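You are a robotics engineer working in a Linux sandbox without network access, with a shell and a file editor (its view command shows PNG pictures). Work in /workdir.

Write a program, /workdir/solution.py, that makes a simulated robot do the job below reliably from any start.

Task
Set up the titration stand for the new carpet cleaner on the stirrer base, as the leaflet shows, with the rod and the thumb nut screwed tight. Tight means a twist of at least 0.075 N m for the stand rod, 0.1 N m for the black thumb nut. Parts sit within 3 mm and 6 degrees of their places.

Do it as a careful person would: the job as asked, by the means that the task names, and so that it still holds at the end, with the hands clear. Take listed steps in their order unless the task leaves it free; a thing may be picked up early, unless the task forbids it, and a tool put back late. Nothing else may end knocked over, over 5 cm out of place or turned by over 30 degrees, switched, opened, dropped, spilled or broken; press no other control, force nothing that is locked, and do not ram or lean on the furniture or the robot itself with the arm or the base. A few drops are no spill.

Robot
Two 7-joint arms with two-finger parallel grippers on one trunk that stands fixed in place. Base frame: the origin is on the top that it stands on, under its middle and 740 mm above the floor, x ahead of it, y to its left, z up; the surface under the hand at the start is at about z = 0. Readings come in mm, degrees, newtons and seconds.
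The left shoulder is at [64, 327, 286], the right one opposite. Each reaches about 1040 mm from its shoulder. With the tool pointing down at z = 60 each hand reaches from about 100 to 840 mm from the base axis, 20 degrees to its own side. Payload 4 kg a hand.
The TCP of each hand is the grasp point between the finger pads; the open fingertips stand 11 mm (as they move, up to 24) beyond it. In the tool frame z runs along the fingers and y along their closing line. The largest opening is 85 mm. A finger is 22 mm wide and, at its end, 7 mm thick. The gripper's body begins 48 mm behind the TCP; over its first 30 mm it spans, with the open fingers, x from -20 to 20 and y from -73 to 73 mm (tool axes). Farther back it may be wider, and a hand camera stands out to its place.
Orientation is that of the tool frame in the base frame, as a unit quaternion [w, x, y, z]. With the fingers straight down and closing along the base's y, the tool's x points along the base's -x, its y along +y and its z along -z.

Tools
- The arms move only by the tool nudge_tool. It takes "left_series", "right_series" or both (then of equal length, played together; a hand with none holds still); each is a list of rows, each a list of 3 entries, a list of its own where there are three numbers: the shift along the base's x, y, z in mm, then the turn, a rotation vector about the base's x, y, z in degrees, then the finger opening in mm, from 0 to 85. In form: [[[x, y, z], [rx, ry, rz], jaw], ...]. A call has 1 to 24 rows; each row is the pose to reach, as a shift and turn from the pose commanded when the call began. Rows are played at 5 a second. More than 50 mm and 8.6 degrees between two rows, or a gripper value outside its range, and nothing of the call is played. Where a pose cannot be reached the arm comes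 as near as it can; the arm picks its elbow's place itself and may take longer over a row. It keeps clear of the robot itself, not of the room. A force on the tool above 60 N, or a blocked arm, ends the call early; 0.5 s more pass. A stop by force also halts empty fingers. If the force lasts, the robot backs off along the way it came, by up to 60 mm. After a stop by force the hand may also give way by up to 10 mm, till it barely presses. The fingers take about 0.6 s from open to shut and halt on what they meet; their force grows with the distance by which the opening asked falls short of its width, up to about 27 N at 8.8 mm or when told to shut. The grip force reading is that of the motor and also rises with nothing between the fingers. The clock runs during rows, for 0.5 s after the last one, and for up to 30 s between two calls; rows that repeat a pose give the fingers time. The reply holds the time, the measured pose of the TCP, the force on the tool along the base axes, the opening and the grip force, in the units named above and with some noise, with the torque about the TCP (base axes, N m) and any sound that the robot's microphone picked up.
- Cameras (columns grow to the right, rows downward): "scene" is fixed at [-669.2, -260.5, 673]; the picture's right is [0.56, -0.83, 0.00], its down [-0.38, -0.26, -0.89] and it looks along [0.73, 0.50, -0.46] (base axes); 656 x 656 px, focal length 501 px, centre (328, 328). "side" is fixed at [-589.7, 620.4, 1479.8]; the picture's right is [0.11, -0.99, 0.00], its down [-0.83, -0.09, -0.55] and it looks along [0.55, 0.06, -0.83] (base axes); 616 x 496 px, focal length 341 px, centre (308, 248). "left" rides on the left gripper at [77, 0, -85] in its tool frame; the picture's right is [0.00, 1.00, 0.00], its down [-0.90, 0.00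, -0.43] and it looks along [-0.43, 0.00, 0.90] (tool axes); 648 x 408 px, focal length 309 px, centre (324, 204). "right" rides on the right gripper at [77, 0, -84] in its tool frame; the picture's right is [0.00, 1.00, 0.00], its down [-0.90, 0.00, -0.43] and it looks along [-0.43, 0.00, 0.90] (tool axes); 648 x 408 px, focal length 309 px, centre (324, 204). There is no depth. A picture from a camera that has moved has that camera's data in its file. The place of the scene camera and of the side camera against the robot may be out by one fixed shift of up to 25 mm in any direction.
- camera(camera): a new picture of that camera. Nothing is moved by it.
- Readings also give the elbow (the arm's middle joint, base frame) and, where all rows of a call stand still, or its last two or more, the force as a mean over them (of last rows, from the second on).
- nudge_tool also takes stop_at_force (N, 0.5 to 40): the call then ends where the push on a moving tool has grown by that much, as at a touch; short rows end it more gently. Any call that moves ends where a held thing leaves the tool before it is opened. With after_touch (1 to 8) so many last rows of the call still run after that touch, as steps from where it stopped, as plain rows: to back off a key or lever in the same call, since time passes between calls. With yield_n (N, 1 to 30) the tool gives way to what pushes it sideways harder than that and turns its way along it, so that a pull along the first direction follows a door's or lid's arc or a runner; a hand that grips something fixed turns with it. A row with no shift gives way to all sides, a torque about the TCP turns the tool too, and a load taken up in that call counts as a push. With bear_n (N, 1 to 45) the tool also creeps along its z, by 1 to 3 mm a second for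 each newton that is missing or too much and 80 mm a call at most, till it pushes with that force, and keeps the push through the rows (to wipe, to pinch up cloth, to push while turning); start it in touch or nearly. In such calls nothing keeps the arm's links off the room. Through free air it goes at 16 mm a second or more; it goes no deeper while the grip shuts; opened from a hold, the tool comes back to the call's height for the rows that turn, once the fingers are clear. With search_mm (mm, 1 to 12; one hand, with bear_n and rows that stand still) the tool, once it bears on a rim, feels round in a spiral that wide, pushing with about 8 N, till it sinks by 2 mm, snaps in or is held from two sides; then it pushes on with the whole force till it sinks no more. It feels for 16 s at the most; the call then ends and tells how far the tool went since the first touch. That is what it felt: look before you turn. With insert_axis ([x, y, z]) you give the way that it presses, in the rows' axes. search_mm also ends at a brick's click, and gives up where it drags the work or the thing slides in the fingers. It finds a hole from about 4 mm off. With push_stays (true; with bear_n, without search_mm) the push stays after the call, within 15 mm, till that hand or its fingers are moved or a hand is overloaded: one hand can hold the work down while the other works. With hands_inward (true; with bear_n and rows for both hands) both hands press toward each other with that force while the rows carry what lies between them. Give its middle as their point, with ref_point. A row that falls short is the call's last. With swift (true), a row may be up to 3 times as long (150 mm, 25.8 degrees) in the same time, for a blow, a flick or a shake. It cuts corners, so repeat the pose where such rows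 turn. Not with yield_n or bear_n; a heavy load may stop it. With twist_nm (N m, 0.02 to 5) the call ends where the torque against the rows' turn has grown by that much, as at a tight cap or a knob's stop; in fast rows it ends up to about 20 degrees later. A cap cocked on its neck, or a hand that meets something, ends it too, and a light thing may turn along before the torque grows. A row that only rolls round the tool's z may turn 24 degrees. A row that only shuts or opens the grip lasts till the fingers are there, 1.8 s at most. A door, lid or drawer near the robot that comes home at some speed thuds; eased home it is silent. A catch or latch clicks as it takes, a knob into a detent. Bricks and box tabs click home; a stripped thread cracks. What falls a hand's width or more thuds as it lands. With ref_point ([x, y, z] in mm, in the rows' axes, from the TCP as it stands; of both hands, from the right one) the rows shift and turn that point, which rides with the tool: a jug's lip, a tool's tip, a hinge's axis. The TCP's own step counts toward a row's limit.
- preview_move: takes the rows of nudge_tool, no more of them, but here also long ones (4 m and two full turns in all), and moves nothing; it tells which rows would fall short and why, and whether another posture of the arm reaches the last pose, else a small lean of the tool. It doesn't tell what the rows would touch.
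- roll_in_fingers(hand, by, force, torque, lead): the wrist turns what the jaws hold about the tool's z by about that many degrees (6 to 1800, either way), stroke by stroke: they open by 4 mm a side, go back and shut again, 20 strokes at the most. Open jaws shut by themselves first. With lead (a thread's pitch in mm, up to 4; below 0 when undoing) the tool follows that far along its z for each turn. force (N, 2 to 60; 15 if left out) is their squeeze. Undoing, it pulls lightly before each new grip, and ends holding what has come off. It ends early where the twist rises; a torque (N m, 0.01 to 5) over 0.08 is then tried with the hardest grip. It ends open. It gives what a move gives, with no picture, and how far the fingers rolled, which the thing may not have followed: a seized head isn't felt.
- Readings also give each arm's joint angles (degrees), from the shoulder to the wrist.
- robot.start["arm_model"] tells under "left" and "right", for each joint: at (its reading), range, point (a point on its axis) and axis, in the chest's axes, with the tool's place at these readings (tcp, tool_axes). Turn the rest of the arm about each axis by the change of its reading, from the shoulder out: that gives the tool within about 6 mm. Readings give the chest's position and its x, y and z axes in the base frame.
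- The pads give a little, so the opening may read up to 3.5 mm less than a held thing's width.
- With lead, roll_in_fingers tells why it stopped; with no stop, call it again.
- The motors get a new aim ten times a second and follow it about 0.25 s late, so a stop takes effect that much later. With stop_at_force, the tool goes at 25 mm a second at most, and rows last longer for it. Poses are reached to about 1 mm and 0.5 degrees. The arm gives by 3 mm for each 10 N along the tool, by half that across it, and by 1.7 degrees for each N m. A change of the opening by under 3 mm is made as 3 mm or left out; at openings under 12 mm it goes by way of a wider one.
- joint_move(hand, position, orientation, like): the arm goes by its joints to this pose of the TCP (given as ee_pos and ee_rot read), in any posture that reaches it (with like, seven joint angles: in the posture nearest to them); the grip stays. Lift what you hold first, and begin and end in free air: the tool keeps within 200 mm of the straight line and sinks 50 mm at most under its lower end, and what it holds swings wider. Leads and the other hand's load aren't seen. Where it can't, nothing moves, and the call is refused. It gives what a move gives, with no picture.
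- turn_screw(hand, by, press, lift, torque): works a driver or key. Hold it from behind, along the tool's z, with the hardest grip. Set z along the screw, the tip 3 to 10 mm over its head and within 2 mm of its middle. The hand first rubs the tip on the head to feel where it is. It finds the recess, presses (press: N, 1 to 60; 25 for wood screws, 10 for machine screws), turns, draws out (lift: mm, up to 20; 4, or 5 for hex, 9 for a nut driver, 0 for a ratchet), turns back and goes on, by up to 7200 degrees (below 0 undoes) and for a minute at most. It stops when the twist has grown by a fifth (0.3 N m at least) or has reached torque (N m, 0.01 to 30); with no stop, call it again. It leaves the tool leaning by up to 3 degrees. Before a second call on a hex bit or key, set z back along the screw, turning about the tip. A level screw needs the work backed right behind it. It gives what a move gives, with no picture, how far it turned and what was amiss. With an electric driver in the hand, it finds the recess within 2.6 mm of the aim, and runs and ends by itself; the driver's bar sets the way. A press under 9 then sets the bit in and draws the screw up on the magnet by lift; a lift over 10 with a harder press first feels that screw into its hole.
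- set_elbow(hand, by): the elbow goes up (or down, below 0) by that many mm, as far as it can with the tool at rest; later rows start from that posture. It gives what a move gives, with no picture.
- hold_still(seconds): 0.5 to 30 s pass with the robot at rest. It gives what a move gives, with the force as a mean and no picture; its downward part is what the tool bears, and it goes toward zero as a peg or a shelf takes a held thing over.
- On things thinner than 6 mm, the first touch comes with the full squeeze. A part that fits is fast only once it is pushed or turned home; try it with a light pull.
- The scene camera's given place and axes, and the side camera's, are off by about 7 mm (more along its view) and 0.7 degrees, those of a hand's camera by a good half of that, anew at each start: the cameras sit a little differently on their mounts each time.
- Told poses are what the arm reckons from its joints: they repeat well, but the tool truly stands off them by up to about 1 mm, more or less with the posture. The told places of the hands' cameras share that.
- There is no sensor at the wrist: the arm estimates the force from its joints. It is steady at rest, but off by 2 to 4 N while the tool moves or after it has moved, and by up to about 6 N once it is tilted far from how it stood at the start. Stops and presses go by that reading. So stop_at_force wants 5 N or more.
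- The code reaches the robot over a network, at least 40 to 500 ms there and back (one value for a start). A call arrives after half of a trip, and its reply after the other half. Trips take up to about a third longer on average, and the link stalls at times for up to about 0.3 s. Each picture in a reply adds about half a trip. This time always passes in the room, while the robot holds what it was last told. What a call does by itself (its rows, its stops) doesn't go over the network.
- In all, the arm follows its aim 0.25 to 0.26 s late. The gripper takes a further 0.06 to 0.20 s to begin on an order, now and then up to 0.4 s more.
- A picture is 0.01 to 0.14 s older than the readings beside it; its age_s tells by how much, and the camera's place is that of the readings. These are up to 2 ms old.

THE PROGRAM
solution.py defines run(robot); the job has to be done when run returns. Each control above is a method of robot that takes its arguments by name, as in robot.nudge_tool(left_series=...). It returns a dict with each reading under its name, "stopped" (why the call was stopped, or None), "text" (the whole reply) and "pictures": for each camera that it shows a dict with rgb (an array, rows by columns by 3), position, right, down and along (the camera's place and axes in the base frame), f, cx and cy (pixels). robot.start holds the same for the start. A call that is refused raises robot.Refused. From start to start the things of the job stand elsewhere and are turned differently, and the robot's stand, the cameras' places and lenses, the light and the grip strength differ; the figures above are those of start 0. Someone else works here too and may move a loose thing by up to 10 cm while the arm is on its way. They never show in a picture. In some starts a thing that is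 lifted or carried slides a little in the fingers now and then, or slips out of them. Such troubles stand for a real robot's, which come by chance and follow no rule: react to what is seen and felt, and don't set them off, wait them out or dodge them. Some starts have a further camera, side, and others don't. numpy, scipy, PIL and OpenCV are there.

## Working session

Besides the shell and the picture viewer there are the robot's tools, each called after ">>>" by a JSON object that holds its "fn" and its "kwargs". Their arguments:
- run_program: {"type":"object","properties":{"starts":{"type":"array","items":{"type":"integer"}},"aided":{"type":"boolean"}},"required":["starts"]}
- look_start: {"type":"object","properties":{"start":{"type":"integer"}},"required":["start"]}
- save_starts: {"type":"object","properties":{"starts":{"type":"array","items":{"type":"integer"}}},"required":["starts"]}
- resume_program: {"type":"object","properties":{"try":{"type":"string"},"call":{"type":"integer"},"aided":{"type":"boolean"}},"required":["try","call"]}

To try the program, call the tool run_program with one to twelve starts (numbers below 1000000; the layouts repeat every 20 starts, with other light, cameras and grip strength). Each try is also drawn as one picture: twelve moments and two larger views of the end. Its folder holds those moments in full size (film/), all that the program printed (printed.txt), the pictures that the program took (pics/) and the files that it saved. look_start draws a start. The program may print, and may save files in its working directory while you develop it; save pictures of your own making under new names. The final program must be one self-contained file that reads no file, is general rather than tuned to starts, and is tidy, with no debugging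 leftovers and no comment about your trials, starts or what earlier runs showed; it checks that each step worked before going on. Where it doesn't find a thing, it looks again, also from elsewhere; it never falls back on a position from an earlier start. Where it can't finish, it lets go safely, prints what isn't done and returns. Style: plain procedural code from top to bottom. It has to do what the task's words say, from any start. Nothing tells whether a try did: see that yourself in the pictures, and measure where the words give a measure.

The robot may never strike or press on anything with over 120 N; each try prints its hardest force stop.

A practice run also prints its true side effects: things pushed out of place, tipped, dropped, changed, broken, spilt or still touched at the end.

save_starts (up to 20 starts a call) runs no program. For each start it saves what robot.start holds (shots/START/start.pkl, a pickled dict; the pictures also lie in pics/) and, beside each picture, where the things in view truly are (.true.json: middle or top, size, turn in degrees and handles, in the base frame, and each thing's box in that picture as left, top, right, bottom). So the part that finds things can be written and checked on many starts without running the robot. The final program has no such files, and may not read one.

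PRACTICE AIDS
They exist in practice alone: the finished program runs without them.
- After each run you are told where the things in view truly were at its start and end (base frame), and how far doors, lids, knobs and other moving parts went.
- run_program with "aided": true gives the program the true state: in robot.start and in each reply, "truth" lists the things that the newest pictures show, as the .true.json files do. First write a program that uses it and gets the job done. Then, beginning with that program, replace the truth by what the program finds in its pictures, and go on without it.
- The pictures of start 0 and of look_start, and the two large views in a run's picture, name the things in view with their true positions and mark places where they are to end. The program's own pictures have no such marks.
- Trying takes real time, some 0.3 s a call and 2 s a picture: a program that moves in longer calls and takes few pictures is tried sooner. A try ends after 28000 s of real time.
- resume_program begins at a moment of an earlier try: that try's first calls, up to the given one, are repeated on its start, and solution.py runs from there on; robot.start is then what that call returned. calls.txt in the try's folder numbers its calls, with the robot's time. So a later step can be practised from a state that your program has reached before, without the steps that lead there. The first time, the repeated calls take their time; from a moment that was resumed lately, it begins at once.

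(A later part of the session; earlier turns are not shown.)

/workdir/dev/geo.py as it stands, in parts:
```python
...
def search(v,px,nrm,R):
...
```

>>> {"fn": "run_program", "kwargs": {"starts": [10,11,12,13,14,15,16,17,18,19,21,23], "aided": true}}

```text
start 10: the program ran to its end; ended at 1048 s after 396 calls; force stops 0; side effects: none; picture: runs/021_start10/film.png
truly, at the start (base frame, mm): titration beaker middle [380.0, 256.0, 41.0], turned 88.0 degrees; long red spacer middle [346.0, 346.0, 41.0], turned 26.0 degrees; short black spacer middle [112.0, 228.0, 25.0], turned 175.0 degrees; electrode head middle [388.0, 81.0, 10.0], turned -113.0 degrees; plug-head pH electrode middle [355.0, -395.0, 77.0], turned -90.0 degrees; temperature probe middle [355.0, -445.0, 78.0], turned -90.0 degrees; short burette middle [359.0, -295.0, 140.0], turned -90.0 degrees; burette arm middle [138.0, 146.0, 6.0], turned 156.0 degrees; burette funnel middle [355.0, -345.0, 98.0], turned -90.0 degrees; green cleaner vial middle [311.0, 236.0, 33.0], turned -60.0 degrees; yellow cleaner vial middle [168.0, 415.0, 33.0], turned -21.0 degrees; stand rod middle [355.0, -245.0, 98.0], turned -90.0 degrees; black thumb nut middle [508.0, -201.0, 10.0], turned -145.0 degrees; leaflet middle [615.0, 78.0, 133.0], turned -89.0 degrees; titration stirrer base middle [308.0, -95.0, 75.0], turned -90.0 degrees; light switch rocker middle [735.0, 350.0, 453.0], turned to 7.0 degrees (shut -7.0, open 7.0)
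truly, at the end (base frame, mm): titration beaker middle [295.0, -95.0, 86.0], turned -90.0 degrees; large stir bar middle [295.0, -102.0, 53.0], turned 85.0 degrees; long red spacer middle [386.0, -95.0, 86.0], turned -89.0 degrees; short black spacer middle [385.0, -95.0, 171.0], turned -166.0 degrees; electrode head middle [334.0, -95.0, 136.0], turned -90.0 degrees; plug-head pH electrode middle [287.0, -80.0, 129.0], turned 76.0 degrees; temperature probe middle [287.0, -111.0, 130.0], turned 0.0 degrees; short burette middle [318.0, -95.0, 192.0], turned -90.0 degrees; burette arm middle [349.0, -95.0, 201.0], turned 90.0 degrees; burette funnel middle [313.0, -95.0, 278.0], turned -45.0 degrees; green cleaner vial middle [252.0, -36.0, 78.0], turned -31.0 degrees; yellow cleaner vial middle [251.0, -153.0, 78.0], turned -150.0 degrees; stand rod middle [385.0, -95.0, 137.0], turned -113.0 degrees; black thumb nut middle [385.0, -95.0, 217.0], turned 153.0 degrees
truly, parts that move: light switch rocker turns from -7 (shut) to 7 (open) degrees: 7 at the start, 7 to 7 on the way, 7 at the end

start 11: the program ran to its end; ended at 1020 s after 387 calls; force stops 0; side effects: none; picture: runs/021_start11/film.png
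truly, at the start (base frame, mm): titration beaker middle [605.0, 297.0, 41.0], turned -17.0 degrees; long red spacer middle [812.0, 493.0, 41.0], turned 67.0 degrees; short black spacer middle [502.0, 239.0, 25.0], turned -60.0 degrees; electrode head middle [680.0, 510.0, 10.0], turned 7.0 degrees; plug-head pH electrode middle [184.0, -35.0, 77.0], turned -135.0 degrees; temperature probe middle [148.0, -71.0, 78.0], turned -135.0 degrees; short burette middle [258.0, 32.0, 140.0], turned -135.0 degrees; burette arm middle [499.0, 488.0, 6.0], turned 125.0 degrees; burette funnel middle [219.0, 0.0, 98.0], turned -135.0 degrees; green cleaner vial middle [453.0, 401.0, 33.0], turned 119.0 degrees; yellow cleaner vial middle [452.0, 326.0, 33.0], turned 63.0 degrees; stand rod middle [290.0, 71.0, 98.0], turned -135.0 degrees; black thumb nut middle [326.0, -87.0, 10.0], turned 105.0 degrees; titration stirrer base middle [363.0, 210.0, 75.0], turned -135.0 degrees; leaflet middle [698.0, 123.0, 133.0], turned -136.0 degrees
truly, at the end (base frame, mm): titration beaker middle [352.0, 218.0, 86.0], turned -134.0 degrees; large stir bar middle [347.0, 227.0, 53.0], turned 24.0 degrees; long red spacer middle [417.0, 155.0, 86.0], turned 1.0 degrees; short black spacer middle [418.0, 155.0, 171.0], turned -136.0 degrees; electrode head middle [381.0, 192.0, 136.0], turned -136.0 degrees; plug-head pH electrode middle [358.0, 236.0, 129.0], turned 30.0 degrees; temperature probe middle [337.0, 214.0, 130.0], turned -76.0 degrees; short burette middle [370.0, 204.0, 192.0], turned -135.0 degrees; burette arm middle [392.0, 180.0, 201.0], turned 45.0 degrees; burette funnel middle [367.0, 206.0, 278.0], turned -90.0 degrees; green cleaner vial middle [364.0, 291.0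, 78.0], turned 165.0 degrees; yellow cleaner vial middle [281.0, 208.0, 78.0], turned -124.0 degrees; stand rod middle [417.0, 155.0, 137.0], turned -47.0 degrees; tissue box middle [198.0, -389.0, 85.0], turned -123.0 degrees
truly, parts that move: light switch rocker turns from -7 (shut) to 7 (open) degrees: 7 at the start, 7 to 7 on the way, 7 at the end

start 12: the program ran to its end; ended at 388 s after 124 calls; force stops 0; side effects: ti long is still touched; picture: runs/021_start12/film.png
truly, at the start (base frame, mm): titration beaker middle [583.0, 451.0, 41.0], turned 88.0 degrees; large stir bar middle [214.0, 182.0, 4.0], turned 158.0 degrees; long red spacer middle [535.0, 260.0, 41.0], turned 88.0 degrees; short black spacer middle [503.0, 522.0, 25.0], turned -96.0 degrees; electrode head middle [443.0, 394.0, 10.0], turned 144.0 degrees; plug-head pH electrode middle [184.0, -35.0, 77.0], turned -135.0 degrees; temperature probe middle [148.0, -71.0, 78.0], turned -135.0 degrees; short burette middle [258.0, 32.0, 140.0], turned -135.0 degrees; burette arm middle [385.0, -12.0, 6.0], turned 64.0 degrees; burette funnel middle [219.0, 0.0, 98.0], turned -135.0 degrees; green cleaner vial middle [750.0, 396.0, 33.0], turned -120.0 degrees; yellow cleaner vial middle [772.0, 545.0, 33.0], turned -153.0 degrees; stand rod middle [290.0, 71.0, 98.0], turned -135.0 degrees; black thumb nut middle [187.0, 120.0, 10.0], turned 174.0 degrees; titration stirrer base middle [363.0, 210.0, 75.0], turned -135.0 degrees; leaflet middle [656.0, 114.0, 133.0], turned -139.0 degrees
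truly, at the end (base frame, mm): titration beaker middle [583.0, 451.0, 41.0], turned 88.0 degrees; large stir bar middle [214.0, 182.0, 4.0], turned 158.0 degrees; long red spacer middle [418.0, 156.0, 86.0], turned 89.0 degrees; short black spacer middle [503.0, 522.0, 25.0], turned -96.0 degrees; electrode head middle [443.0, 394.0, 10.0], turned 144.0 degrees; plug-head pH electrode middle [184.0, -35.0, 77.0], turned -135.0 degrees; temperature probe middle [148.0, -71.0, 78.0], turned -135.0 degrees; short burette middle [258.0, 32.0, 140.0], turned -135.0 degrees; burette arm middle [385.0, -12.0, 6.0], turned 64.0 degrees; burette funnel middle [219.0, 0.0, 98.0], turned -135.0 degrees; green cleaner vial middle [750.0, 396.0, 33.0], turned -120.0 degrees; yellow cleaner vial middle [772.0, 545.0, 33.0], turned -153.0 degrees; stand rod middle [417.0, 156.0, 137.0], turned -51.0 degrees; black thumb nut middle [187.0, 120.0, 10.0], turned 174.0 degrees; titration stirrer base middle [363.0, 210.0, 75.0], turned -135.0 degrees; leaflet middle [656.0, 114.0, 133.0], turned -139.0 degrees
truly, parts that move: light switch rocker turns from -7 (shut) to 7 (open) degrees: 7 at the start, 7 to 7 on the way, 7 at the end
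TROUBLE long red spacer the right hand did not get where it was sent

start 13: the program ran to its end; ended at 506 s after 193 calls; force stops 0; side effects: ti head is still touched; picture: runs/021_start13/film.png
truly, at the start (base frame, mm): titration beaker middle [114.0, 9.0, 41.0], turned -58.0 degrees; large stir bar middle [445.0, 242.0, 4.0], turned -62.0 degrees; long red spacer middle [512.0, 300.0, 41.0], turned 144.0 degrees; short black spacer middle [232.0, 56.0, 25.0], turned 62.0 degrees; electrode head middle [286.0, 376.0, 10.0], turned 118.0 degrees; plug-head pH electrode middle [355.0, -395.0, 77.0], turned -90.0 degrees; temperature probe middle [355.0, -445.0, 78.0], turned -90.0 degrees; short burette middle [359.0, -295.0, 140.0], turned -90.0 degrees; burette arm middle [374.0, 96.0, 6.0], turned -91.0 degrees; burette funnel middle [355.0, -345.0, 98.0], turned -90.0 degrees; green cleaner vial middle [367.0, 154.0, 33.0], turned -74.0 degrees; yellow cleaner vial middle [260.0, 154.0, 33.0], turned -83.0 degrees; stand rod middle [355.0, -245.0, 98.0], turned -90.0 degrees; leaflet middle [572.0, 18.0, 133.0], turned -89.0 degrees; titration stirrer base middle [308.0, -95.0, 75.0], turned -90.0 degrees; tissue box middle [615.0, -635.0, 85.0], turned -78.0 degrees
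truly, at the end (base frame, mm): titration beaker middle [294.0, -96.0, 86.0], turned -90.0 degrees; large stir bar middle [303.0, -95.0, 53.0], turned -89.0 degrees; long red spacer middle [385.0, -96.0, 86.0], turned 164.0 degrees; short black spacer middle [232.0, 56.0, 25.0], turned 62.0 degrees; electrode head middle [334.0, -94.0, 187.0], turned -91.0 degrees; plug-head pH electrode middle [355.0, -395.0, 77.0], turned -90.0 degrees; temperature probe middle [355.0, -445.0, 78.0], turned -90.0 degrees; short burette middle [359.0, -295.0, 140.0], turned -90.0 degrees; burette arm middle [374.0, 96.0, 6.0], turned -91.0 degrees; burette funnel middle [355.0, -345.0, 98.0], turned -90.0 degrees; green cleaner vial middle [367.0, 154.0, 33.0], turned -74.0 degrees; yellow cleaner vial middle [260.0, 154.0, 33.0], turned -83.0 degrees; stand rod middle [385.0, -95.0, 137.0], turned -114.0 degrees; titration stirrer base middle [309.0, -95.0, 75.0], turned -90.0 degrees; leaflet middle [572.0, 18.0, 133.0], turned -89.0 degrees
truly, parts that move: light switch rocker turns from -7 (shut) to 7 (open) degrees: 7 at the start, 7 to 7 on the way, 7 at the end
TROUBLE electrode head stuck

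start 14: the program ran to its end; ended at 682 s after 276 calls; force stops 0; side effects: ti arm is still touched; picture: runs/021_start14/film.png
truly, at the start (base frame, mm): titration beaker middle [705.0, 655.0, 41.0], turned -16.0 degrees; large stir bar middle [570.0, 455.0, 4.0], turned 162.0 degrees; long red spacer middle [252.0, 412.0, 41.0], turned 177.0 degrees; short black spacer middle [425.0, 317.0, 25.0], turned -84.0 degrees; electrode head middle [580.0, 347.0, 10.0], turned -123.0 degrees; plug-head pH electrode middle [184.0, -35.0, 77.0], turned -135.0 degrees; temperature probe middle [149.0, -71.0, 78.0], turned -135.0 degrees; short burette middle [258.0, 32.0, 140.0], turned -135.0 degrees; burette arm middle [743.0, 393.0, 6.0], turned 159.0 degrees; burette funnel middle [219.0, 0.0, 98.0], turned -135.0 degrees; green cleaner vial middle [449.0, 479.0, 33.0], turned 25.0 degrees; yellow cleaner vial middle [548.0, 635.0, 33.0], turned -25.0 degrees; stand rod middle [290.0, 71.0, 98.0], turned -135.0 degrees; black thumb nut middle [153.0, 324.0, 10.0], turned 73.0 degrees; leaflet middle [616.0, 108.0, 133.0], turned -137.0 degrees; titration stirrer base middle [363.0, 210.0, 75.0], turned -135.0 degrees
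truly, at the end (base frame, mm): titration beaker middle [352.0, 219.0, 86.0], turned -134.0 degrees; long red spacer middle [417.0, 155.0, 86.0], turned 151.0 degrees; short black spacer middle [417.0, 156.0, 171.0], turned -150.0 degrees; electrode head middle [380.0, 192.0, 136.0], turned -135.0 degrees; plug-head pH electrode middle [357.0, 235.0, 129.0], turned 30.0 degrees; temperature probe middle [336.0, 214.0, 130.0], turned -87.0 degrees; short burette middle [367.0, 203.0, 192.0], turned -134.0 degrees; burette arm middle [389.0, 181.0, 201.0], turned 47.0 degrees; burette funnel middle [219.0, 0.0, 98.0], turned -135.0 degrees; green cleaner vial middle [449.0, 479.0, 33.0], turned 25.0 degrees; yellow cleaner vial middle [548.0, 635.0, 33.0], turned -25.0 degrees; stand rod middle [417.0, 156.0, 137.0], turned -60.0 degrees; black thumb nut middle [153.0, 324.0, 10.0], turned 73.0 degrees; titration stirrer base middle [363.0, 210.0, 75.0], turned -135.0 degrees; leaflet middle [616.0, 108.0, 133.0], turned -137.0 degrees; tissue box middle [198.0, -389.0, 85.0], turned -123.0 degrees
truly, parts that move: light switch rocker turns from -7 (shut) to 7 (open) degrees: 7 at the start, 7 to 7 on the way, 7 at the end
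TROUBLE burette arm stuck

start 15: the program ran to its end; ended at 945 s after 375 calls; force stops 0; side effects: none; picture: runs/021_start15/film.png
truly, at the start (base frame, mm): titration beaker middle [388.0, 145.0, 41.0], turned -57.0 degrees; long red spacer middle [514.0, 316.0, 41.0], turned 73.0 degrees; short black spacer middle [653.0, 326.0, 25.0], turned 143.0 degrees; electrode head middle [393.0, 429.0, 10.0], turned -145.0 degrees; plug-head pH electrode middle [42.0, -177.0, 77.0], turned -135.0 degrees; temperature probe middle [7.0, -212.0, 78.0], turned -135.0 degrees; short burette middle [116.0, -109.0, 140.0], turned -135.0 degrees; burette arm middle [304.0, 258.0, 6.0], turned 139.0 degrees; burette funnel middle [78.0, -141.0, 98.0], turned -135.0 degrees; green cleaner vial middle [626.0, 420.0, 33.0], turned -123.0 degrees; yellow cleaner vial middle [476.0, 100.0, 33.0], turned 19.0 degrees; stand rod middle [148.0, -71.0, 98.0], turned -135.0 degrees; black thumb nut middle [368.0, 6.0, 10.0], turned 125.0 degrees; leaflet middle [548.0, -30.0, 133.0], turned -137.0 degrees; titration stirrer base middle [222.0, 68.0, 75.0], turned -135.0 degrees; light switch rocker middle [838.0, 82.0, 453.0], turned to 7.0 degrees (shut -7.0, open 7.0)
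truly, at the end (base frame, mm): titration beaker middle [213.0, 78.0, 86.0], turned -136.0 degrees; long red spacer middle [276.0, 14.0, 86.0], turned 121.0 degrees; short black spacer middle [276.0, 14.0, 171.0], turned 120.0 degrees; electrode head middle [240.0, 50.0, 136.0], turned -135.0 degrees; plug-head pH electrode middle [218.0, 93.0, 129.0], turned -135.0 degrees; temperature probe middle [195.0, 73.0, 130.0], turned -135.0 degrees; short burette middle [228.0, 62.0, 192.0], turned -135.0 degrees; burette arm middle [250.0, 40.0, 201.0], turned -135.0 degrees; burette funnel middle [225.0, 64.0, 278.0], turned -60.0 degrees; green cleaner vial middle [223.0, 150.0, 78.0], turned -90.0 degrees; yellow cleaner vial middle [140.0, 67.0, 78.0], turned 104.0 degrees; stand rod middle [276.0, 14.0, 137.0], turned -86.0 degrees; black thumb nut middle [276.0, 14.0, 217.0], turned 78.0 degrees; leaflet middle [548.0, -30.0, 133.0], turned -137.0 degrees
truly, parts that move: light switch rocker turns from -7 (shut) to 7 (open) degrees: 7 at the start, 7 to 7 on the way, 7 at the end
TROUBLE stir bar no grip on the stir bar was found

start 16: the program ran to its end; ended at 1060 s after 398 calls; force stops 0; side effects: none; picture: runs/021_start16/film.png
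truly, at the start (base frame, mm): titration beaker middle [500.0, 365.0, 41.0], turned -85.0 degrees; large stir bar middle [362.0, 323.0, 4.0], turned -166.0 degrees; long red spacer middle [137.0, 224.0, 41.0], turned 55.0 degrees; short black spacer middle [402.0, 105.0, 25.0], turned -146.0 degrees; electrode head middle [426.0, 212.0, 10.0], turned -171.0 degrees; plug-head pH electrode middle [42.0, -177.0, 77.0], turned -135.0 degrees; temperature probe middle [7.0, -212.0, 78.0], turned -135.0 degrees; short burette middle [116.0, -109.0, 140.0], turned -135.0 degrees; burette arm middle [599.0, 277.0, 6.0], turned -110.0 degrees; burette funnel middle [78.0, -141.0, 98.0], turned -135.0 degrees; green cleaner vial middle [164.0, 280.0, 33.0], turned 177.0 degrees; yellow cleaner vial middle [676.0, 308.0, 33.0], turned 161.0 degrees; stand rod middle [149.0, -71.0, 98.0], turned -135.0 degrees; black thumb nut middle [322.0, 148.0, 10.0], turned -153.0 degrees; leaflet middle [559.0, -29.0, 133.0], turned -135.0 degrees; titration stirrer base middle [222.0, 68.0, 75.0], turned -135.0 degrees
truly, at the end (base frame, mm): titration beaker middle [212.0, 77.0, 86.0], turned -135.0 degrees; large stir bar middle [212.0, 77.0, 53.0], turned 45.0 degrees; long red spacer middle [276.0, 13.0, 86.0], turned 89.0 degrees; short black spacer middle [276.0, 14.0, 171.0], turned 149.0 degrees; electrode head middle [240.0, 50.0, 136.0], turned -135.0 degrees; plug-head pH electrode middle [217.0, 93.0, 129.0], turned -135.0 degrees; temperature probe middle [195.0, 72.0, 130.0], turned -132.0 degrees; short burette middle [229.0, 61.0, 192.0], turned -135.0 degrees; burette arm middle [251.0, 39.0, 201.0], turned -135.0 degrees; burette funnel middle [225.0, 64.0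, 278.0], turned -60.0 degrees; green cleaner vial middle [223.0, 150.0, 78.0], turned -135.0 degrees; yellow cleaner vial middle [140.0, 67.0, 78.0], turned -30.0 degrees; stand rod middle [276.0, 14.0, 137.0], turned -80.0 degrees; black thumb nut middle [276.0, 14.0, 217.0], turned -113.0 degrees
truly, parts that move: light switch rocker turns from -7 (shut) to 7 (open) degrees: 7 at the start, 7 to 7 on the way, 7 at the end

start 17: the program ran to its end; ended at 971 s after 392 calls; force stops 0; side effects: none; picture: runs/021_start17/film.png
truly, at the start (base frame, mm): titration beaker middle [332.0, 308.0, 41.0], turned -119.0 degrees; large stir bar middle [226.0, -119.0, 4.0], turned 27.0 degrees; long red spacer middle [407.0, 99.0, 41.0], turned -98.0 degrees; short black spacer middle [422.0, 374.0, 25.0], turned 125.0 degrees; electrode head middle [401.0, 221.0, 10.0], turned 118.0 degrees; plug-head pH electrode middle [42.0, -177.0, 77.0], turned -135.0 degrees; temperature probe middle [7.0, -212.0, 78.0], turned -135.0 degrees; short burette middle [116.0, -109.0, 140.0], turned -135.0 degrees; burette arm middle [514.0, 184.0, 6.0], turned -29.0 degrees; burette funnel middle [78.0, -141.0, 98.0], turned -135.0 degrees; green cleaner vial middle [486.0, 321.0, 33.0], turned -91.0 degrees; yellow cleaner vial middle [403.0, 5.0, 33.0], turned 116.0 degrees; stand rod middle [148.0, -71.0, 98.0], turned -135.0 degrees; black thumb nut middle [325.0, -121.0, 10.0], turned -143.0 degrees; leaflet middle [597.0, 3.0, 133.0], turned -135.0 degrees; titration stirrer base middle [222.0, 68.0, 75.0], turned -135.0 degrees
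truly, at the end (base frame, mm): titration beaker middle [214.0, 78.0, 86.0], turned -135.0 degrees; large stir bar middle [213.0, 79.0, 53.0], turned 47.0 degrees; long red spacer middle [276.0, 14.0, 86.0], turned -46.0 degrees; short black spacer middle [276.0, 14.0, 171.0], turned 75.0 degrees; electrode head middle [240.0, 51.0, 136.0], turned -135.0 degrees; plug-head pH electrode middle [217.0, 93.0, 129.0], turned -135.0 degrees; temperature probe middle [196.0, 72.0, 130.0], turned -135.0 degrees; short burette middle [229.0, 62.0, 192.0], turned -135.0 degrees; burette arm middle [251.0, 40.0, 201.0], turned -135.0 degrees; burette funnel middle [226.0, 64.0, 278.0], turned -60.0 degrees; green cleaner vial middle [223.0, 150.0, 78.0], turned -45.0 degrees; yellow cleaner vial middle [140.0, 67.0, 78.0], turned -121.0 degrees; stand rod middle [276.0, 14.0, 137.0], turned -84.0 degrees; black thumb nut middle [276.0, 14.0, 217.0], turned -112.0 degrees
truly, parts that move: light switch rocker turns from -7 (shut) to 7 (open) degrees: 7 at the start, 7 to 7 on the way, 7 at the end

start 18: the program ran to its end; ended at 784 s after 345 calls; force stops 0; side effects: none; picture: runs/021_start18/film.png
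truly, at the start (base frame, mm): titration beaker middle [320.0, 408.0, 41.0], turned 37.0 degrees; large stir bar middle [28.0, 124.0, 4.0], turned 146.0 degrees; long red spacer middle [528.0, 209.0, 41.0], turned 87.0 degrees; short black spacer middle [276.0, 228.0, 25.0], turned -103.0 degrees; electrode head middle [440.0, 178.0, 10.0], turned 45.0 degrees; plug-head pH electrode middle [42.0, -177.0, 77.0], turned -135.0 degrees; temperature probe middle [7.0, -212.0, 78.0], turned -135.0 degrees; short burette middle [116.0, -109.0, 140.0], turned -135.0 degrees; burette arm middle [227.0, 326.0, 6.0], turned 149.0 degrees; burette funnel middle [78.0, -141.0, 98.0], turned -135.0 degrees; green cleaner vial middle [357.0, 304.0, 33.0], turned -146.0 degrees; yellow cleaner vial middle [457.0, 384.0, 33.0], turned 88.0 degrees; stand rod middle [148.0, -71.0, 98.0], turned -135.0 degrees; black thumb nut middle [84.0, -43.0, 10.0], turned -46.0 degrees; leaflet middle [534.0, -50.0, 133.0], turned -134.0 degrees; titration stirrer base middle [222.0, 68.0, 75.0], turned -135.0 degrees
truly, at the end (base frame, mm): titration beaker middle [212.0, 79.0, 86.0], turned -135.0 degrees; large stir bar middle [216.0, 83.0, 53.0], turned 45.0 degrees; long red spacer middle [277.0, 14.0, 86.0], turned 150.0 degrees; short black spacer middle [276.0, 13.0, 171.0], turned -104.0 degrees; electrode head middle [240.0, 50.0, 136.0], turned -135.0 degrees; plug-head pH electrode middle [218.0, 93.0, 129.0], turned -135.0 degrees; temperature probe middle [196.0, 72.0, 130.0], turned -135.0 degrees; short burette middle [228.0, 61.0, 192.0], turned -135.0 degrees; burette arm middle [251.0, 39.0, 201.0], turned -135.0 degrees; burette funnel middle [226.0, 64.0, 278.0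], turned -60.0 degrees; green cleaner vial middle [223.0, 150.0, 78.0], turned 90.0 degrees; yellow cleaner vial middle [141.0, 67.0, 78.0], turned -60.0 degrees; stand rod middle [276.0, 14.0, 137.0], turned -79.0 degrees; black thumb nut middle [84.0, -43.0, 10.0], turned -46.0 degrees; leaflet middle [534.0, -50.0, 133.0], turned -134.0 degrees
truly, parts that move: light switch rocker turns from -7 (shut) to 7 (open) degrees: 7 at the start, 7 to 7 on the way, 7 at the end
TROUBLE thumb nut no grip on the thumb nut was found

start 19: the program ran to its end; ended at 989 s after 375 calls; force stops 0; side effects: none; picture: runs/021_start19/film.png
truly, at the start (base frame, mm): titration beaker middle [543.0, 649.0, 41.0], turned 154.0 degrees; long red spacer middle [798.0, 292.0, 41.0], turned -1.0 degrees; short black spacer middle [631.0, 518.0, 25.0], turned 140.0 degrees; electrode head middle [646.0, 337.0, 10.0], turned 3.0 degrees; plug-head pH electrode middle [184.0, -35.0, 77.0], turned -135.0 degrees; temperature probe middle [148.0, -71.0, 78.0], turned -135.0 degrees; short burette middle [258.0, 32.0, 140.0], turned -135.0 degrees; burette arm middle [425.0, 382.0, 6.0], turned -55.0 degrees; burette funnel middle [219.0, 0.0, 98.0], turned -135.0 degrees; green cleaner vial middle [836.0, 355.0, 33.0], turned 110.0 degrees; yellow cleaner vial middle [467.0, 469.0, 33.0], turned -120.0 degrees; stand rod middle [290.0, 71.0, 98.0], turned -135.0 degrees; black thumb nut middle [447.0, 74.0, 10.0], turned 132.0 degrees; titration stirrer base middle [363.0, 210.0, 75.0], turned -135.0 degrees; leaflet middle [649.0, 64.0, 133.0], turned -134.0 degrees
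truly, at the end (base frame, mm): titration beaker middle [354.0, 220.0, 86.0], turned -134.0 degrees; large stir bar middle [354.0, 220.0, 53.0], turned -135.0 degrees; long red spacer middle [417.0, 155.0, 86.0], turned 1.0 degrees; short black spacer middle [418.0, 155.0, 171.0], turned 90.0 degrees; electrode head middle [381.0, 192.0, 136.0], turned -135.0 degrees; plug-head pH electrode middle [359.0, 236.0, 129.0], turned 30.0 degrees; temperature probe middle [337.0, 214.0, 130.0], turned -75.0 degrees; short burette middle [369.0, 204.0, 192.0], turned -135.0 degrees; burette arm middle [392.0, 181.0, 201.0], turned -135.0 degrees; burette funnel middle [367.0, 207.0, 278.0], turned -90.0 degrees; green cleaner vial middle [364.0, 291.0, 78.0], turned 30.0 degrees; yellow cleaner vial middle [281.0, 209.0, 78.0], turned 91.0 degrees; black thumb nut middle [417.0, 156.0, 217.0], turned 54.0 degrees; tissue box middle [198.0, -389.0, 85.0], turned -123.0 degrees
truly, parts that move: light switch rocker turns from -7 (shut) to 7 (open) degrees: 7 at the start, 7 to 7 on the way, 7 at the end

start 21: the program ran to its end; ended at 166 s after 77 calls; force stops 0; side effects: ti rod is still touched; picture: runs/021_start21/film.png
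truly, at the start (base frame, mm): titration beaker middle [462.0, 296.0, 41.0], turned -43.0 degrees; large stir bar middle [428.0, -28.0, 4.0], turned -89.0 degrees; long red spacer middle [351.0, 208.0, 41.0], turned 2.0 degrees; short black spacer middle [178.0, 370.0, 25.0], turned 97.0 degrees; electrode head middle [366.0, 100.0, 10.0], turned -100.0 degrees; plug-head pH electrode middle [355.0, -445.0, 77.0], turned -90.0 degrees; temperature probe middle [355.0, -495.0, 78.0], turned -90.0 degrees; short burette middle [359.0, -345.0, 140.0], turned -90.0 degrees; burette arm middle [479.0, -135.0, 6.0], turned 0.0 degrees; burette funnel middle [355.0, -395.0, 98.0], turned -90.0 degrees; green cleaner vial middle [349.0, 383.0, 33.0], turned 58.0 degrees; yellow cleaner vial middle [285.0, 176.0, 33.0], turned -52.0 degrees; stand rod middle [355.0, -295.0, 98.0], turned -90.0 degrees; black thumb nut middle [433.0, -396.0, 10.0], turned 83.0 degrees; leaflet middle [618.0, -4.0, 133.0], turned -89.0 degrees; light switch rocker middle [735.0, 300.0, 453.0], turned to 7.0 degrees (shut -7.0, open 7.0)
truly, at the end (base frame, mm): titration beaker middle [462.0, 296.0, 41.0], turned -43.0 degrees; large stir bar middle [428.0, -28.0, 4.0], turned -89.0 degrees; long red spacer middle [351.0, 208.0, 41.0], turned 2.0 degrees; short black spacer middle [178.0, 370.0, 25.0], turned 97.0 degrees; electrode head middle [366.0, 100.0, 10.0], turned -100.0 degrees; plug-head pH electrode middle [355.0, -445.0, 77.0], turned -90.0 degrees; temperature probe middle [355.0, -495.0, 78.0], turned -90.0 degrees; short burette middle [359.0, -345.0, 140.0], turned -90.0 degrees; burette arm middle [479.0, -135.0, 6.0], turned 0.0 degrees; burette funnel middle [355.0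, -395.0, 98.0], turned -90.0 degrees; green cleaner vial middle [349.0, 383.0, 33.0], turned 58.0 degrees; yellow cleaner vial middle [285.0, 176.0, 33.0], turned -52.0 degrees; stand rod middle [355.0, -295.0, 163.0], turned -86.0 degrees; black thumb nut middle [433.0, -396.0, 10.0], turned 83.0 degrees; titration stirrer base middle [308.0, -145.0, 75.0], turned -90.0 degrees; leaflet middle [618.0, -4.0, 133.0], turned -89.0 degrees
truly, parts that move: light switch rocker turns from -7 (shut) to 7 (open) degrees: 7 at the start, 7 to 7 on the way, 7 at the end
TROUBLE stand rod slipped

start 23: the program ran to its end; ended at 425 s after 133 calls; force stops 0; side effects: ti long is still touched; picture: runs/021_start23/film.png
truly, at the start (base frame, mm): titration beaker middle [190.0, 270.0, 41.0], turned -31.0 degrees; long red spacer middle [151.0, -18.0, 41.0], turned 149.0 degrees; short black spacer middle [221.0, 67.0, 25.0], turned -95.0 degrees; electrode head middle [341.0, 166.0, 10.0], turned -69.0 degrees; plug-head pH electrode middle [355.0, -445.0, 77.0], turned -90.0 degrees; temperature probe middle [355.0, -495.0, 78.0], turned -90.0 degrees; short burette middle [359.0, -345.0, 140.0], turned -90.0 degrees; burette arm middle [376.0, 8.0, 6.0], turned 80.0 degrees; burette funnel middle [355.0, -395.0, 98.0], turned -90.0 degrees; green cleaner vial middle [555.0, 332.0, 33.0], turned 135.0 degrees; yellow cleaner vial middle [373.0, 264.0, 33.0], turned -115.0 degrees; stand rod middle [355.0, -295.0, 98.0], turned -90.0 degrees; black thumb nut middle [268.0, -417.0, 10.0], turned -120.0 degrees; leaflet middle [616.0, 25.0, 133.0], turned -90.0 degrees; tissue box middle [615.0, -685.0, 85.0], turned -78.0 degrees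; titration stirrer base middle [308.0, -145.0, 75.0], turned -90.0 degrees
truly, at the end (base frame, mm): titration beaker middle [190.0, 270.0, 41.0], turned -31.0 degrees; long red spacer middle [385.0, -146.0, 86.0], turned -76.0 degrees; short black spacer middle [221.0, 67.0, 25.0], turned -95.0 degrees; electrode head middle [341.0, 166.0, 10.0], turned -69.0 degrees; plug-head pH electrode middle [355.0, -445.0, 77.0], turned -90.0 degrees; temperature probe middle [355.0, -495.0, 78.0], turned -90.0 degrees; short burette middle [359.0, -345.0, 140.0], turned -90.0 degrees; burette arm middle [376.0, 8.0, 6.0], turned 80.0 degrees; burette funnel middle [355.0, -395.0, 98.0], turned -90.0 degrees; green cleaner vial middle [555.0, 332.0, 33.0], turned 135.0 degrees; yellow cleaner vial middle [373.0, 264.0, 33.0], turned -115.0 degrees; stand rod middle [385.0, -145.0, 137.0], turned -116.0 degrees; black thumb nut middle [268.0, -417.0, 10.0], turned -120.0 degrees; titration stirrer base middle [309.0, -145.0, 75.0], turned -90.0 degrees; leaflet middle [616.0, 25.0, 133.0], turned -90.0 degrees
truly, parts that move: light switch rocker turns from -7 (shut) to 7 (open) degrees: 7 at the start, 7 to 7 on the way, 7 at the end
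TROUBLE long red spacer the left hand did not get where it was sent
```

```bash
cd /workdir/runs; for s in 12 23 13 14 21; do echo == $s; grep -B7 "TROUBLE" 021_start$s/log.txt | cut -c1-190; grep -e "^stopped" -e "out of reach" -e "left_ee_pos" -e right_ee_pos -e "_joint" 021_start$s/log.txt | cut -c1-250; done; grep -e MOVED -e shifted 021_start*/log.txt | cut -c1-160; grep -h "roll " 021_start*/log.txt | cut -c1-160
```

```text
== 12
 355.2 roll 2142.0 42.0 2 the twist at the wrist rose to the torque asked for [-0.7 -0.3 -0.2] [-0.03, 0.33, -0.02] []
 356.5 SEAT stand rod [ 0.   -0.53  0.  ] yaw 84 [([417.0, 156.0, 137.0], -51.0, 0, [45.0, 228.0])]
 356.5 plan long red spacer right tilt -24.0 cost 5.7 [43.  6.] [0. 0.] 100.0 201.0
 374.3   load gripped long red spacer op 23.2 F [-1.2, -3.7, -1.2] [ 1. -1. -0.] dyaw 0 [([536.0, 259.0, 41.0], 88.0, 1, [0.0, 82.0])]
 376.0   load lifted long red spacer op 23.2 F [0.3, -1.3, -1.0] [ 1.05 -0.75  0.11] dyaw 0 [([536.0, 259.0, 140.0], 88.0, 1, [99.0, 181.0])]
 378.9   load over long red spacer op 23.2 F [-1.9, -3.2, -0.4] [0.85 0.41 0.41] dyaw 0 [([418.0, 156.0, 287.0], 90.0, 1, [247.0, 328.0])]
 378.9 err [-0.25  0.08  1.1  -0.13 -0.17 -0.21]
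 387.8 TROUBLE long red spacer the right hand did not get where it was sent
left_ee_pos: [-44.9, 578.3, 399.8]
left_joint angles: [-108.9, -6.0, 3.5, 95.1, 0.5, 91.1, -0.5]
right_ee_pos: [414.6, 151.4, 124.1]
right_joint angles: [49.7, 36.2, -3.4, 98.2, -2.5, 21.8, 9.9]
== 23
 380.2 roll 2142.0 42.0 2 the twist at the wrist rose to the torque asked for [ 0.2 -0.2 -0.1] [-0.11, 0.15, 0.02] []
 381.5 SEAT stand rod [0.  0.1 0. ] yaw -26 [([385.0, -145.0, 137.0], -116.0, 0, [45.0, 228.0])]
 381.5 plan long red spacer left tilt -24.0 cost 6.2 [44.  6.] [0. 0.] 100.0 201.0
 402.7   load gripped long red spacer op 23.3 F [2.8, -1.8, 1.0] [-0. -1.  0.] dyaw -1 [([151.0, -19.0, 41.0], 148.0, 0, [0.0, 81.0])]
 404.6   load lifted long red spacer op 23.3 F [1.5, -2.2, -0.5] [ 0.2 -0.5 -0.1] dyaw -1 [([151.0, -19.0, 141.0], 148.0, 0, [100.0, 182.0])]
 415.7   load over long red spacer op 23.3 F [-0.3, 1.5, 0.8] [-0.65 -0.58  0.7 ] dyaw -1 [([385.0, -145.0, 287.0], -76.0, 0, [246.0, 327.0])]
 415.7 err [ 0.29  0.44 -0.3  -0.08 -0.11 -0.18]
 424.9 TROUBLE long red spacer the left hand did not get where it was sent
left_ee_pos: [380.1, -143.8, 124.1]
left_joint angles: [69.1, 37.0, 5.4, 96.2, 27.6, 34.1, -71.4]
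right_ee_pos: [17.6, -596.5, 399.8]
right_joint angles: [-94.1, -6.3, 4.4, 95.3, 0.6, 90.9, -0.5]
== 13
 490.7 down electrode head short 55.7 [-0.6, -1.3, -0.9] [ 0.7 -0. ]
 490.7   load stuck electrode head op 58.1 F [-0.6, -1.3, -0.9] [-0.9   0.2  -7.41] dyaw -0 [([333.0, -95.0, 191.0], -90.0, 7, [174.0, 209.0])]
 490.7 [([359.0, -295.0, 140.0], -90.0, 0, [58.0, 222.0])]
 504.3 SEARCH [ 0.2  1.1 -4.2]
 505.5 down electrode head short 51.3 [-3.1, -1.4, 1.0] [0.9 1. ]
 505.5   load stuck electrode head op 58.1 F [-3.1, -1.4, 1.0] [ 0.09  0.03 -7.  ] dyaw 0 [([334.0, -94.0, 187.0], -91.0, 5, [170.0, 203.0])]
 505.5 [([359.0, -295.0, 140.0], -90.0, 0, [58.0, 222.0])]
 505.5 TROUBLE electrode head stuck
left_ee_pos: [332.7, -94.0, 200.2]
left_joint angles: [62.3, 28.3, -2.1, 91.0, 14.3, 56.3, 109.4]
right_ee_pos: [49.4, -599.5, 400.2]
right_joint angles: [-89.8, -6.2, 2.4, 95.2, 0.2, 90.9, -0.2]
stopped in row 3 (left hand): the force on the tool changed by as much as was asked; the commanded pose now lies on the row's line, as far along as the tool got
== 14
 663.0 down burette arm short 3.1 [1.0, -0.2, -0.5] [0.4 0. ]
 663.0   load stuck burette arm op 30.1 F [1.0, -0.2, -0.5] [-0.26 -0.27 -2.6 ] dyaw 0 [([392.0, 181.0, 201.0], 45.0, 0, [195.0, 208.0])]
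 663.0 [([370.0, 204.0, 192.0], -135.0, 0, [110.0, 274.0])]
 680.6 SEARCH [-3.1  0.2 -0.1]
 681.8 down burette arm short 2.9 [0.6, -1.0, -2.0] [-2.7  0.5]
 681.8   load stuck burette arm op 30.1 F [0.6, -1.0, -2.0] [-0.26 -0.62 -2.4 ] dyaw -0 [([389.0, 181.0, 201.0], 47.0, 0, [195.0, 208.0])]
 681.8 [([367.0, 203.0, 192.0], -134.0, 0, [110.0, 274.0])]
 681.8 TROUBLE burette arm stuck
left_ee_pos: [389.1, 181.7, 223.2]
left_joint angles: [23.7, 12.4, -0.3, 109.1, -0.1, 58.1, 18.8]
right_ee_pos: [304.2, -215.7, 400.1]
right_joint angles: [26.5, -6.2, 1.5, 95.2, 0.1, 91.0, 0.4]
stopped in row 2 (left hand): the force on the tool changed by as much as was asked; the commanded pose now lies on the row's line, as far along as the tool got
== 21
  36.5 skip survey
  71.4 missing []
  84.7 skip cal a place is out of the right hand's reach
 139.9 plan stand rod right tilt 0.0 cost 2.0 [16. 16.] [0. 0.] 106.0 91.0
 163.7   load gripped stand rod op 12.0 F [0.3, 0.3, -1.9] [-0.  0.  0.] dyaw 0 [([355.0, -295.0, 98.0], -90.0, 0, [6.0, 189.0])]
 165.8   load lifted stand rod op 5.7 F [-0.1, -1.3, -3.2] [  0.1  -0.4 -40.7] dyaw 4 [([355.0, -295.0, 163.0], -86.0, 0, [71.0, 254.0])]
 165.8 TROUBLE stand rod slipped
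left_ee_pos: [138.0, 588.1, 399.8]
left_joint angles: [-66.5, -6.3, 5.8, 95.3, 0.8, 90.9, -0.9]
right_ee_pos: [354.9, -294.8, 261.3]
right_joint angles: [6.2, 1.9, -0.3, 113.7, -0.1, 64.5, 53.5]
021_start10/log.txt: 520.6   shifted stir bar [ 0.5 -7.   0. ] [([295.0, -102.0, 53.0], 85.0, 0, [49.0, 57.0])]
021_start11/log.txt: 482.1   shifted stir bar [-5.45  7.45  0.  ] [([348.0, 227.0, 53.0], 23.0, 90, [49.0, 57.0])]
021_start15/log.txt: 450.6   shifted stir bar [-6. 59.  0.] [([162.0, 388.0, 4.0], -65.0, 0, [0.0, 8.0])]
021_start15/log.txt: 450.6 MOVED LOW stir bar
021_start15/log.txt: 465.0   shifted stir bar [-4. 38.  0.] [([158.0, 426.0, 4.0], -65.0, 0, [0.0, 8.0])]
021_start16/log.txt: 657.8   shifted burette arm [-54. -49.   0.] [([545.0, 228.0, 6.0], -109.0, 0, [0.0, 12.0])]
021_start16/log.txt: 657.8 MOVED LOW burette arm
021_start18/log.txt: 468.7   shifted stir bar [4.55 4.45 0.  ] [([217.0, 82.0, 53.0], 45.0, 0, [49.0, 57.0])]
 393.3 roll 2156.0 56.0 2 the twist at the wrist rose to the torque asked for [-0.8 -1.6  0.3] [0.09, 0.06, 0.06] []
 929.5 roll 2192.0 92.0 3 the twist at the wrist rose to the torque asked for [-0.1  0.   0.2] [0.09, 0.05, 0.12] []
 372.7 roll 2141.0 41.0 2 the twist at the wrist rose to the torque asked for [0.1 0.1 1.2] [-0.13, 0.17, 0.11] []
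 921.5 roll 2192.0 92.0 3 the twist at the wrist rose to the torque asked for [-0.2  0.3 -0.1] [-0.16, 0.18, 0.04] []
 355.2 roll 2142.0 42.0 2 the twist at the wrist rose to the torque asked for [-0.7 -0.3 -0.2] [-0.03, 0.33, -0.02] []
 376.6 roll 2156.0 56.0 2 the twist at the wrist rose to the torque asked for [ 0.3 -1.   0.9] [-0.1, 0.12, -0.13] []
 383.1 roll 2252.0 2.0 2 the twist at the wrist rose to the torque asked for [-0.9 -0.2 -0.5] [-0.15, -0.21, 0.05] []
 365.2 roll 2273.0 23.0 2 the twist at the wrist rose to the torque asked for [-0.3  0.3  0.5] [0.05, 0.0, 0.02] []
 849.5 roll 2193.0 93.0 3 the twist at the wrist rose to the torque asked for [-0.4  0.1 -0.4] [0.02, 0.13, -0.12] []
 383.2 roll 2141.0 41.0 2 the twist at the wrist rose to the torque asked for [-0.8  0.4  0.4] [0.0, 0.02, 0.05] []
 950.6 roll 2201.0 101.0 3 the twist at the wrist rose to the torque asked for [-0.1  0.2 -0.2] [-0.01, 0.42, 0.1] []
 365.8 roll 2266.0 16.0 2 the twist at the wrist rose to the torque asked for [ 0.  -0.1 -0.5] [0.31, -0.39, -0.07] []
 874.5 roll 2201.0 101.0 3 the twist at the wrist rose to the torque asked for [-1.5  0.1  0.3] [0.26, -0.38, -0.01] []
 356.5 roll 2142.0 42.0 2 the twist at the wrist rose to the torque asked for [-0.2  0.5 -0.4] [-0.02, -0.22, -0.03] []
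 375.4 roll 2142.0 42.0 2 the twist at the wrist rose to the torque asked for [-0.3 -0.4 -0.3] [0.21, 0.02, -0.02] []
 886.5 roll 2201.0 101.0 3 the twist at the wrist rose to the torque asked for [-0.6  0.1  1.1] [0.22, 0.06, -0.16] []
 380.2 roll 2142.0 42.0 2 the twist at the wrist rose to the torque asked for [ 0.2 -0.2 -0.1] [-0.11, 0.15, 0.02] []
```

```bash
cd /workdir/runs; grep -e "load " 021_start*/log.txt | sed 's/F \[[^]]*\]//; s/.log.txt//' | python3 -c "
import sys,re
for l in sys.stdin:
    m=re.search(r'\[([^]]*)\] dyaw (\S+) \[\(\[.*\], (\S+), (\S+), \[',l)
    if not m: print(l[:150].strip()); continue
    v=[float(x) for x in m.group(1).split()]
    if max(map(abs,v))>1.8 or int(m.group(4))>1: print(l[4:170].strip())
"; grep -e "SEAT stir" -e "plan stir" 021_start*/log.txt | cut -c5-140;  grep -e "down " 021_start*/log.txt | awk '{for(i=1;i<=NF;i++) if($i=="short" && $(i+1)+0==$(i+1) && ($(i+1)>2 || $(i+1)<-2)) print}' | grep -v -e "stand rod" -e "thumb nut"| cut -c5-130; tail -12 021_start11/log.txt | cut -c1-150; grep "thumb nut" 021_start11/log.txt | cut -c1-150
```

```text
start10: 493.7   load gripped stir bar op 8.5  [1. 0. 0.] dyaw 0 [([172.0, 279.0, 4.0], -33.0, 2, [0.0, 9.0])]
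start10: 496.0   load lifted stir bar op 8.5  [1.06 0.17 0.51] dyaw -0 [([172.0, 279.0, 115.0], -33.0, 2, [111.0, 119.0])]
start10: 505.5   load over stir bar op 8.5  [ 0.43 -0.44  0.5 ] dyaw -0 [([295.0, -95.0, 142.0], 90.0, 2, [138.0, 146.0])]
start11: 387.4   load gripped long red spacer op 22.8  [ 0. -2.  0.] dyaw 1 [([812.0, 491.0, 41.0], 68.0, 0, [0.0, 81.0])]
start13: 450.8   load gripped stir bar op 8.2  [-1. -0.  0.] dyaw 0 [([444.0, 242.0, 4.0], -62.0, 3, [0.0, 9.0])]
start13: 452.8   load lifted stir bar op 8.2  [-0.56  0.34  0.3 ] dyaw 0 [([445.0, 242.0, 116.0], -62.0, 3, [112.0, 120.0])]
start13: 457.7   load over stir bar op 8.2  [-1.07  1.28 -0.  ] dyaw -0 [([294.0, -95.0, 142.0], -90.0, 2, [138.0, 146.0])]
start13: 490.7   load stuck electrode head op 58.1  [-0.9   0.2  -7.41] dyaw -0 [([333.0, -95.0, 191.0], -90.0, 7, [174.0, 209.0])]
start13: 505.5   load stuck electrode head op 58.1  [ 0.09  0.03 -7.  ] dyaw 0 [([334.0, -94.0, 187.0], -91.0, 5, [170.0, 203.0])]
start14: 656.5   load over burette arm op 30.1  [-0.08 -0.42 -2.  ] dyaw 0 [([392.0, 181.0, 295.0], 45.0, 0, [289.0, 301.0])]
start14: 663.0   load stuck burette arm op 30.1  [-0.26 -0.27 -2.6 ] dyaw 0 [([392.0, 181.0, 201.0], 45.0, 0, [195.0, 208.0])]
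start14: 681.8   load stuck burette arm op 30.1  [-0.26 -0.62 -2.4 ] dyaw -0 [([389.0, 181.0, 201.0], 47.0, 0, [195.0, 208.0])]
start16: 549.5   load over temperature probe op 13.3  [-1.55  0.01 -1.9 ] dyaw 3 [([195.0, 72.0, 229.0], -132.0, 0, [165.0, 293.0])]
start17: 451.6   load gripped stir bar op 8.5  [-0.  1.  0.] dyaw -1 [([226.0, -118.0, 4.0], 26.0, 2, [0.0, 9.0])]
start17: 453.5   load lifted stir bar op 8.5  [-0.01 -0.04 -0.6 ] dyaw -1 [([226.0, -119.0, 115.0], 26.0, 2, [110.0, 119.0])]
start17: 458.0   load over stir bar op 8.5  [-0.71  0.51 -0.4 ] dyaw -0 [([212.0, 78.0, 142.0], 45.0, 2, [137.0, 146.0])]
start18: 492.3   load stuck electrode head op 58.0  [ 0.04 -0.62 -2.9 ] dyaw -0 [([240.0, 50.0, 211.0], -135.0, 3, [198.0, 225.0])]
start21: 165.8   load lifted stand rod op 5.7  [  0.1  -0.4 -40.7] dyaw 4 [([355.0, -295.0, 163.0], -86.0, 0, [71.0, 254.0])]
start10/log.txt: 466.8 plan stir bar right tilt 12.0 cost 9.5 [25.  2.] [0. 0.] 111.0 49.0
start10/log.txt: 511.2 SEAT stir bar [7.  0.5 0. ] yaw 175 [([295.0, -102.0, 53.0], 85.0, 0, [49.0, 57.0])]
start11/log.txt: 436.9 plan stir bar right tilt 0.0 cost 8.5 [49.  2.] [0. 0.] 111.0 49.0
start11/log.txt: 470.1 SEAT stir bar [-1.41 -9.13  0.  ] yaw 158 [([348.0, 227.0, 53.0], 23.0, 90, [49.0, 57.0])]
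start13/log.txt: 439.1 plan stir bar left tilt 0.0 cost 8.2 [15.  2.] [0. 0.] 111.0 49.0
start13/log.txt: 462.8 SEAT stir bar [0.  8.5 0. ] yaw 1 [([303.0, -95.0, 53.0], -89.0, 90, [49.0, 57.0])]
start14/log.txt: 462.1 plan stir bar left tilt 0.0 cost 7.8 [30.  2.] [0. 0.] 111.0 49.0
start14/log.txt: 489.8 SEAT stir bar [ 0.   -0.64  0.  ] yaw 7 [([353.0, 220.0, 53.0], -128.0, 0, [49.0, 57.0])]
start15/log.txt: 432.4 plan stir bar right tilt 12.0 cost 11.5 [10.  2.] [0. 0.] 111.0 49.0
start16/log.txt: 464.4 plan stir bar left tilt 0.0 cost 8.2 [30.  2.] [0. 0.] 111.0 49.0
start16/log.txt: 493.8 SEAT stir bar [ 0.   -0.64  0.  ] yaw -180 [([212.0, 78.0, 53.0], 45.0, 0, [49.0, 57.0])]
start17/log.txt: 433.7 plan stir bar right tilt 12.0 cost 9.9 [15.  2.] [0. 0.] 111.0 49.0
start17/log.txt: 462.9 SEAT stir bar [-1.41 -0.64  0.  ] yaw -177 [([213.0, 79.0, 53.0], 48.0, 0, [49.0, 57.0])]
start18/log.txt: 428.9 plan stir bar right tilt 12.0 cost 10.2 [16.  2.] [15.  0.] 111.0 49.0
start18/log.txt: 461.0 SEAT stir bar [-6.36  0.06  0.  ] yaw -180 [([217.0, 82.0, 53.0], 45.0, 0, [49.0, 57.0])]
start19/log.txt: 445.1 plan stir bar left tilt 0.0 cost 8.4 [48.  2.] [0. 0.] 111.0 49.0
start19/log.txt: 472.2 SEAT stir bar [-0.71  0.06  0.  ] yaw 0 [([354.0, 220.0, 53.0], -135.0, 0, [49.0, 57.0])]
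start11/log.txt: 501.0 down electrode head short 75.7 [1.3, 1.9, -1.1] [ 0.  -0.5]
start11/log.txt: 502.2 down electrode head short 75.4 [1.1, 1.0, -0.8] [ 0.4 -0.6]
start13/log.txt: 488.8 down electrode head short 75.0 [-2.7, -2.0, -2.0] [ 0.3 -0.5]
start13/log.txt: 490.7 down electrode head short 55.7 [-0.6, -1.3, -0.9] [ 0.7 -0. ]
start13/log.txt: 505.5 down electrode head short 51.3 [-3.1, -1.4, 1.0] [0.9 1. ]
start14/log.txt: 661.7 down burette arm short 3.1 [0.0, -0.1, -0.5] [0.4 0. ]
start14/log.txt: 663.0 down burette arm short 3.1 [1.0, -0.2, -0.5] [0.4 0. ]
start14/log.txt: 681.8 down burette arm short 2.9 [0.6, -1.0, -2.0] [-2.7  0.5]
start15/log.txt: 557.1 down short black spacer short 55.0 [-0.6, -0.3, 1.0] [-0.1 -0.1]
start16/log.txt: 419.6 down long red spacer short 156.8 [2.0, 1.0, 1.0] [-0.3  0.3]
start16/log.txt: 519.7 down electrode head short 75.4 [0.6, -0.9, -0.4] [ 0.3 -0.7]
start17/log.txt: 575.9 down short black spacer short 55.7 [-2.0, -2.0, -0.5] [0.  0.1]
start18/log.txt: 491.1 down electrode head short 76.3 [-0.4, -0.7, -0.1] [-0.2  0.1]
start18/log.txt: 492.3 down electrode head short 75.3 [-0.3, 0.1, -0.3] [0.2 0.7]
start19/log.txt: 497.1 down electrode head short 75.5 [1.4, -1.6, -2.0] [ 0.4 -0. ]
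 961.7   load lifted yellow vial op 24.8 F [0.1, 0.9, 0.0] [0.34 0.56 0.  ] dyaw -0 [([452.0, 327.0, 133.0], 63.0, 0, [100.0, 166.0])]
 976.3   load over yellow vial op 24.8 F [1.0, 1.0, 0.2] [-0.56 -1.    0.  ] dyaw 0 [([281.0, 208.0, 141.0], -135.0, 0, [108.0, 174.0])]
 976.3 err [ 0.13 -0.04  0.03  0.04 -0.11 -0.23]
 980.4 down yellow vial short -0.1 [1.5, 0.5, 2.6] [0.6 0.3]
 983.0 SEAT yellow vial [1.   0.33 0.  ] yaw 11 [([281.0, 208.0, 78.0], -124.0, 0, [45.0, 111.0])]
 983.0 plan green vial left tilt 12.0 cost 2.4 [40. 18.] [0. 0.] 100.0 63.0
1000.8   load gripped green vial op 24.8 F [0.0, 2.4, 1.5] [ 0. -1.  0.] dyaw 0 [([453.0, 400.0, 33.0], 119.0, 0, [0.0, 66.0])]
1002.8   load lifted green vial op 24.8 F [1.7, 1.0, -0.1] [-0.09 -1.42  0.3 ] dyaw 0 [([453.0, 400.0, 133.0], 119.0, 0, [100.0, 166.0])]
1006.3   load over green vial op 24.8 F [1.7, 1.4, -0.1] [-0.01 -1.02 -0.49] dyaw 0 [([364.0, 291.0, 141.0], 165.0, 0, [108.0, 174.0])]
1006.3 err [ 0.01 -0.27  0.39  0.04 -0.07 -0.32]
1010.3 down green vial short 0.1 [1.5, 1.7, 2.1] [-0.5 -0.3]
1012.9 SEAT green vial [0.42 0.33 0.  ] yaw -60 [([364.0, 291.0, 78.0], 165.0, 0, [45.0, 111.0])]
 667.6 plan thumb nut right tilt 0.0 cost 4.0 [49.  7.] [0. 0.] 100.0 47.0
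 688.1   load gripped thumb nut op 28.7 F [-0.5, 0.6, 3.0] [ 0. -0.  0.] dyaw 1 [([326.0, -87.0, 10.0], 106.0, 0, [0.0, 20.0])]
 690.2   load lifted thumb nut op 28.7 F [-2.5, -0.5, 0.3] [-0.2 -0.3  0.5] dyaw 1 [([326.0, -87.0, 111.0], 106.0, 0, [101.0, 121.0])]
 697.6   load over thumb nut op 28.7 F [-2.1, -0.3, 2.2] [-0.18 -0.47 -0.4 ] dyaw 1 [([417.0, 155.0, 264.0], -164.0, 0, [254.0, 275.0])]
 701.0 down thumb nut short 5.8 [-2.6, -1.1, 1.8] [0.  0.1]
 703.4 SEAT thumb nut [0.71 0.17 6.  ] yaw -28 [([417.0, 155.0, 223.0], -163.0, 0, [213.0, 233.0])]
 703.4 screw thumb nut left 6.746458017075732 6.0
 922.9 SEAT thumb nut [0.71 0.17 0.  ] yaw -83 [([417.0, 155.0, 217.0], 142.0, 0, [207.0, 227.0])]
```

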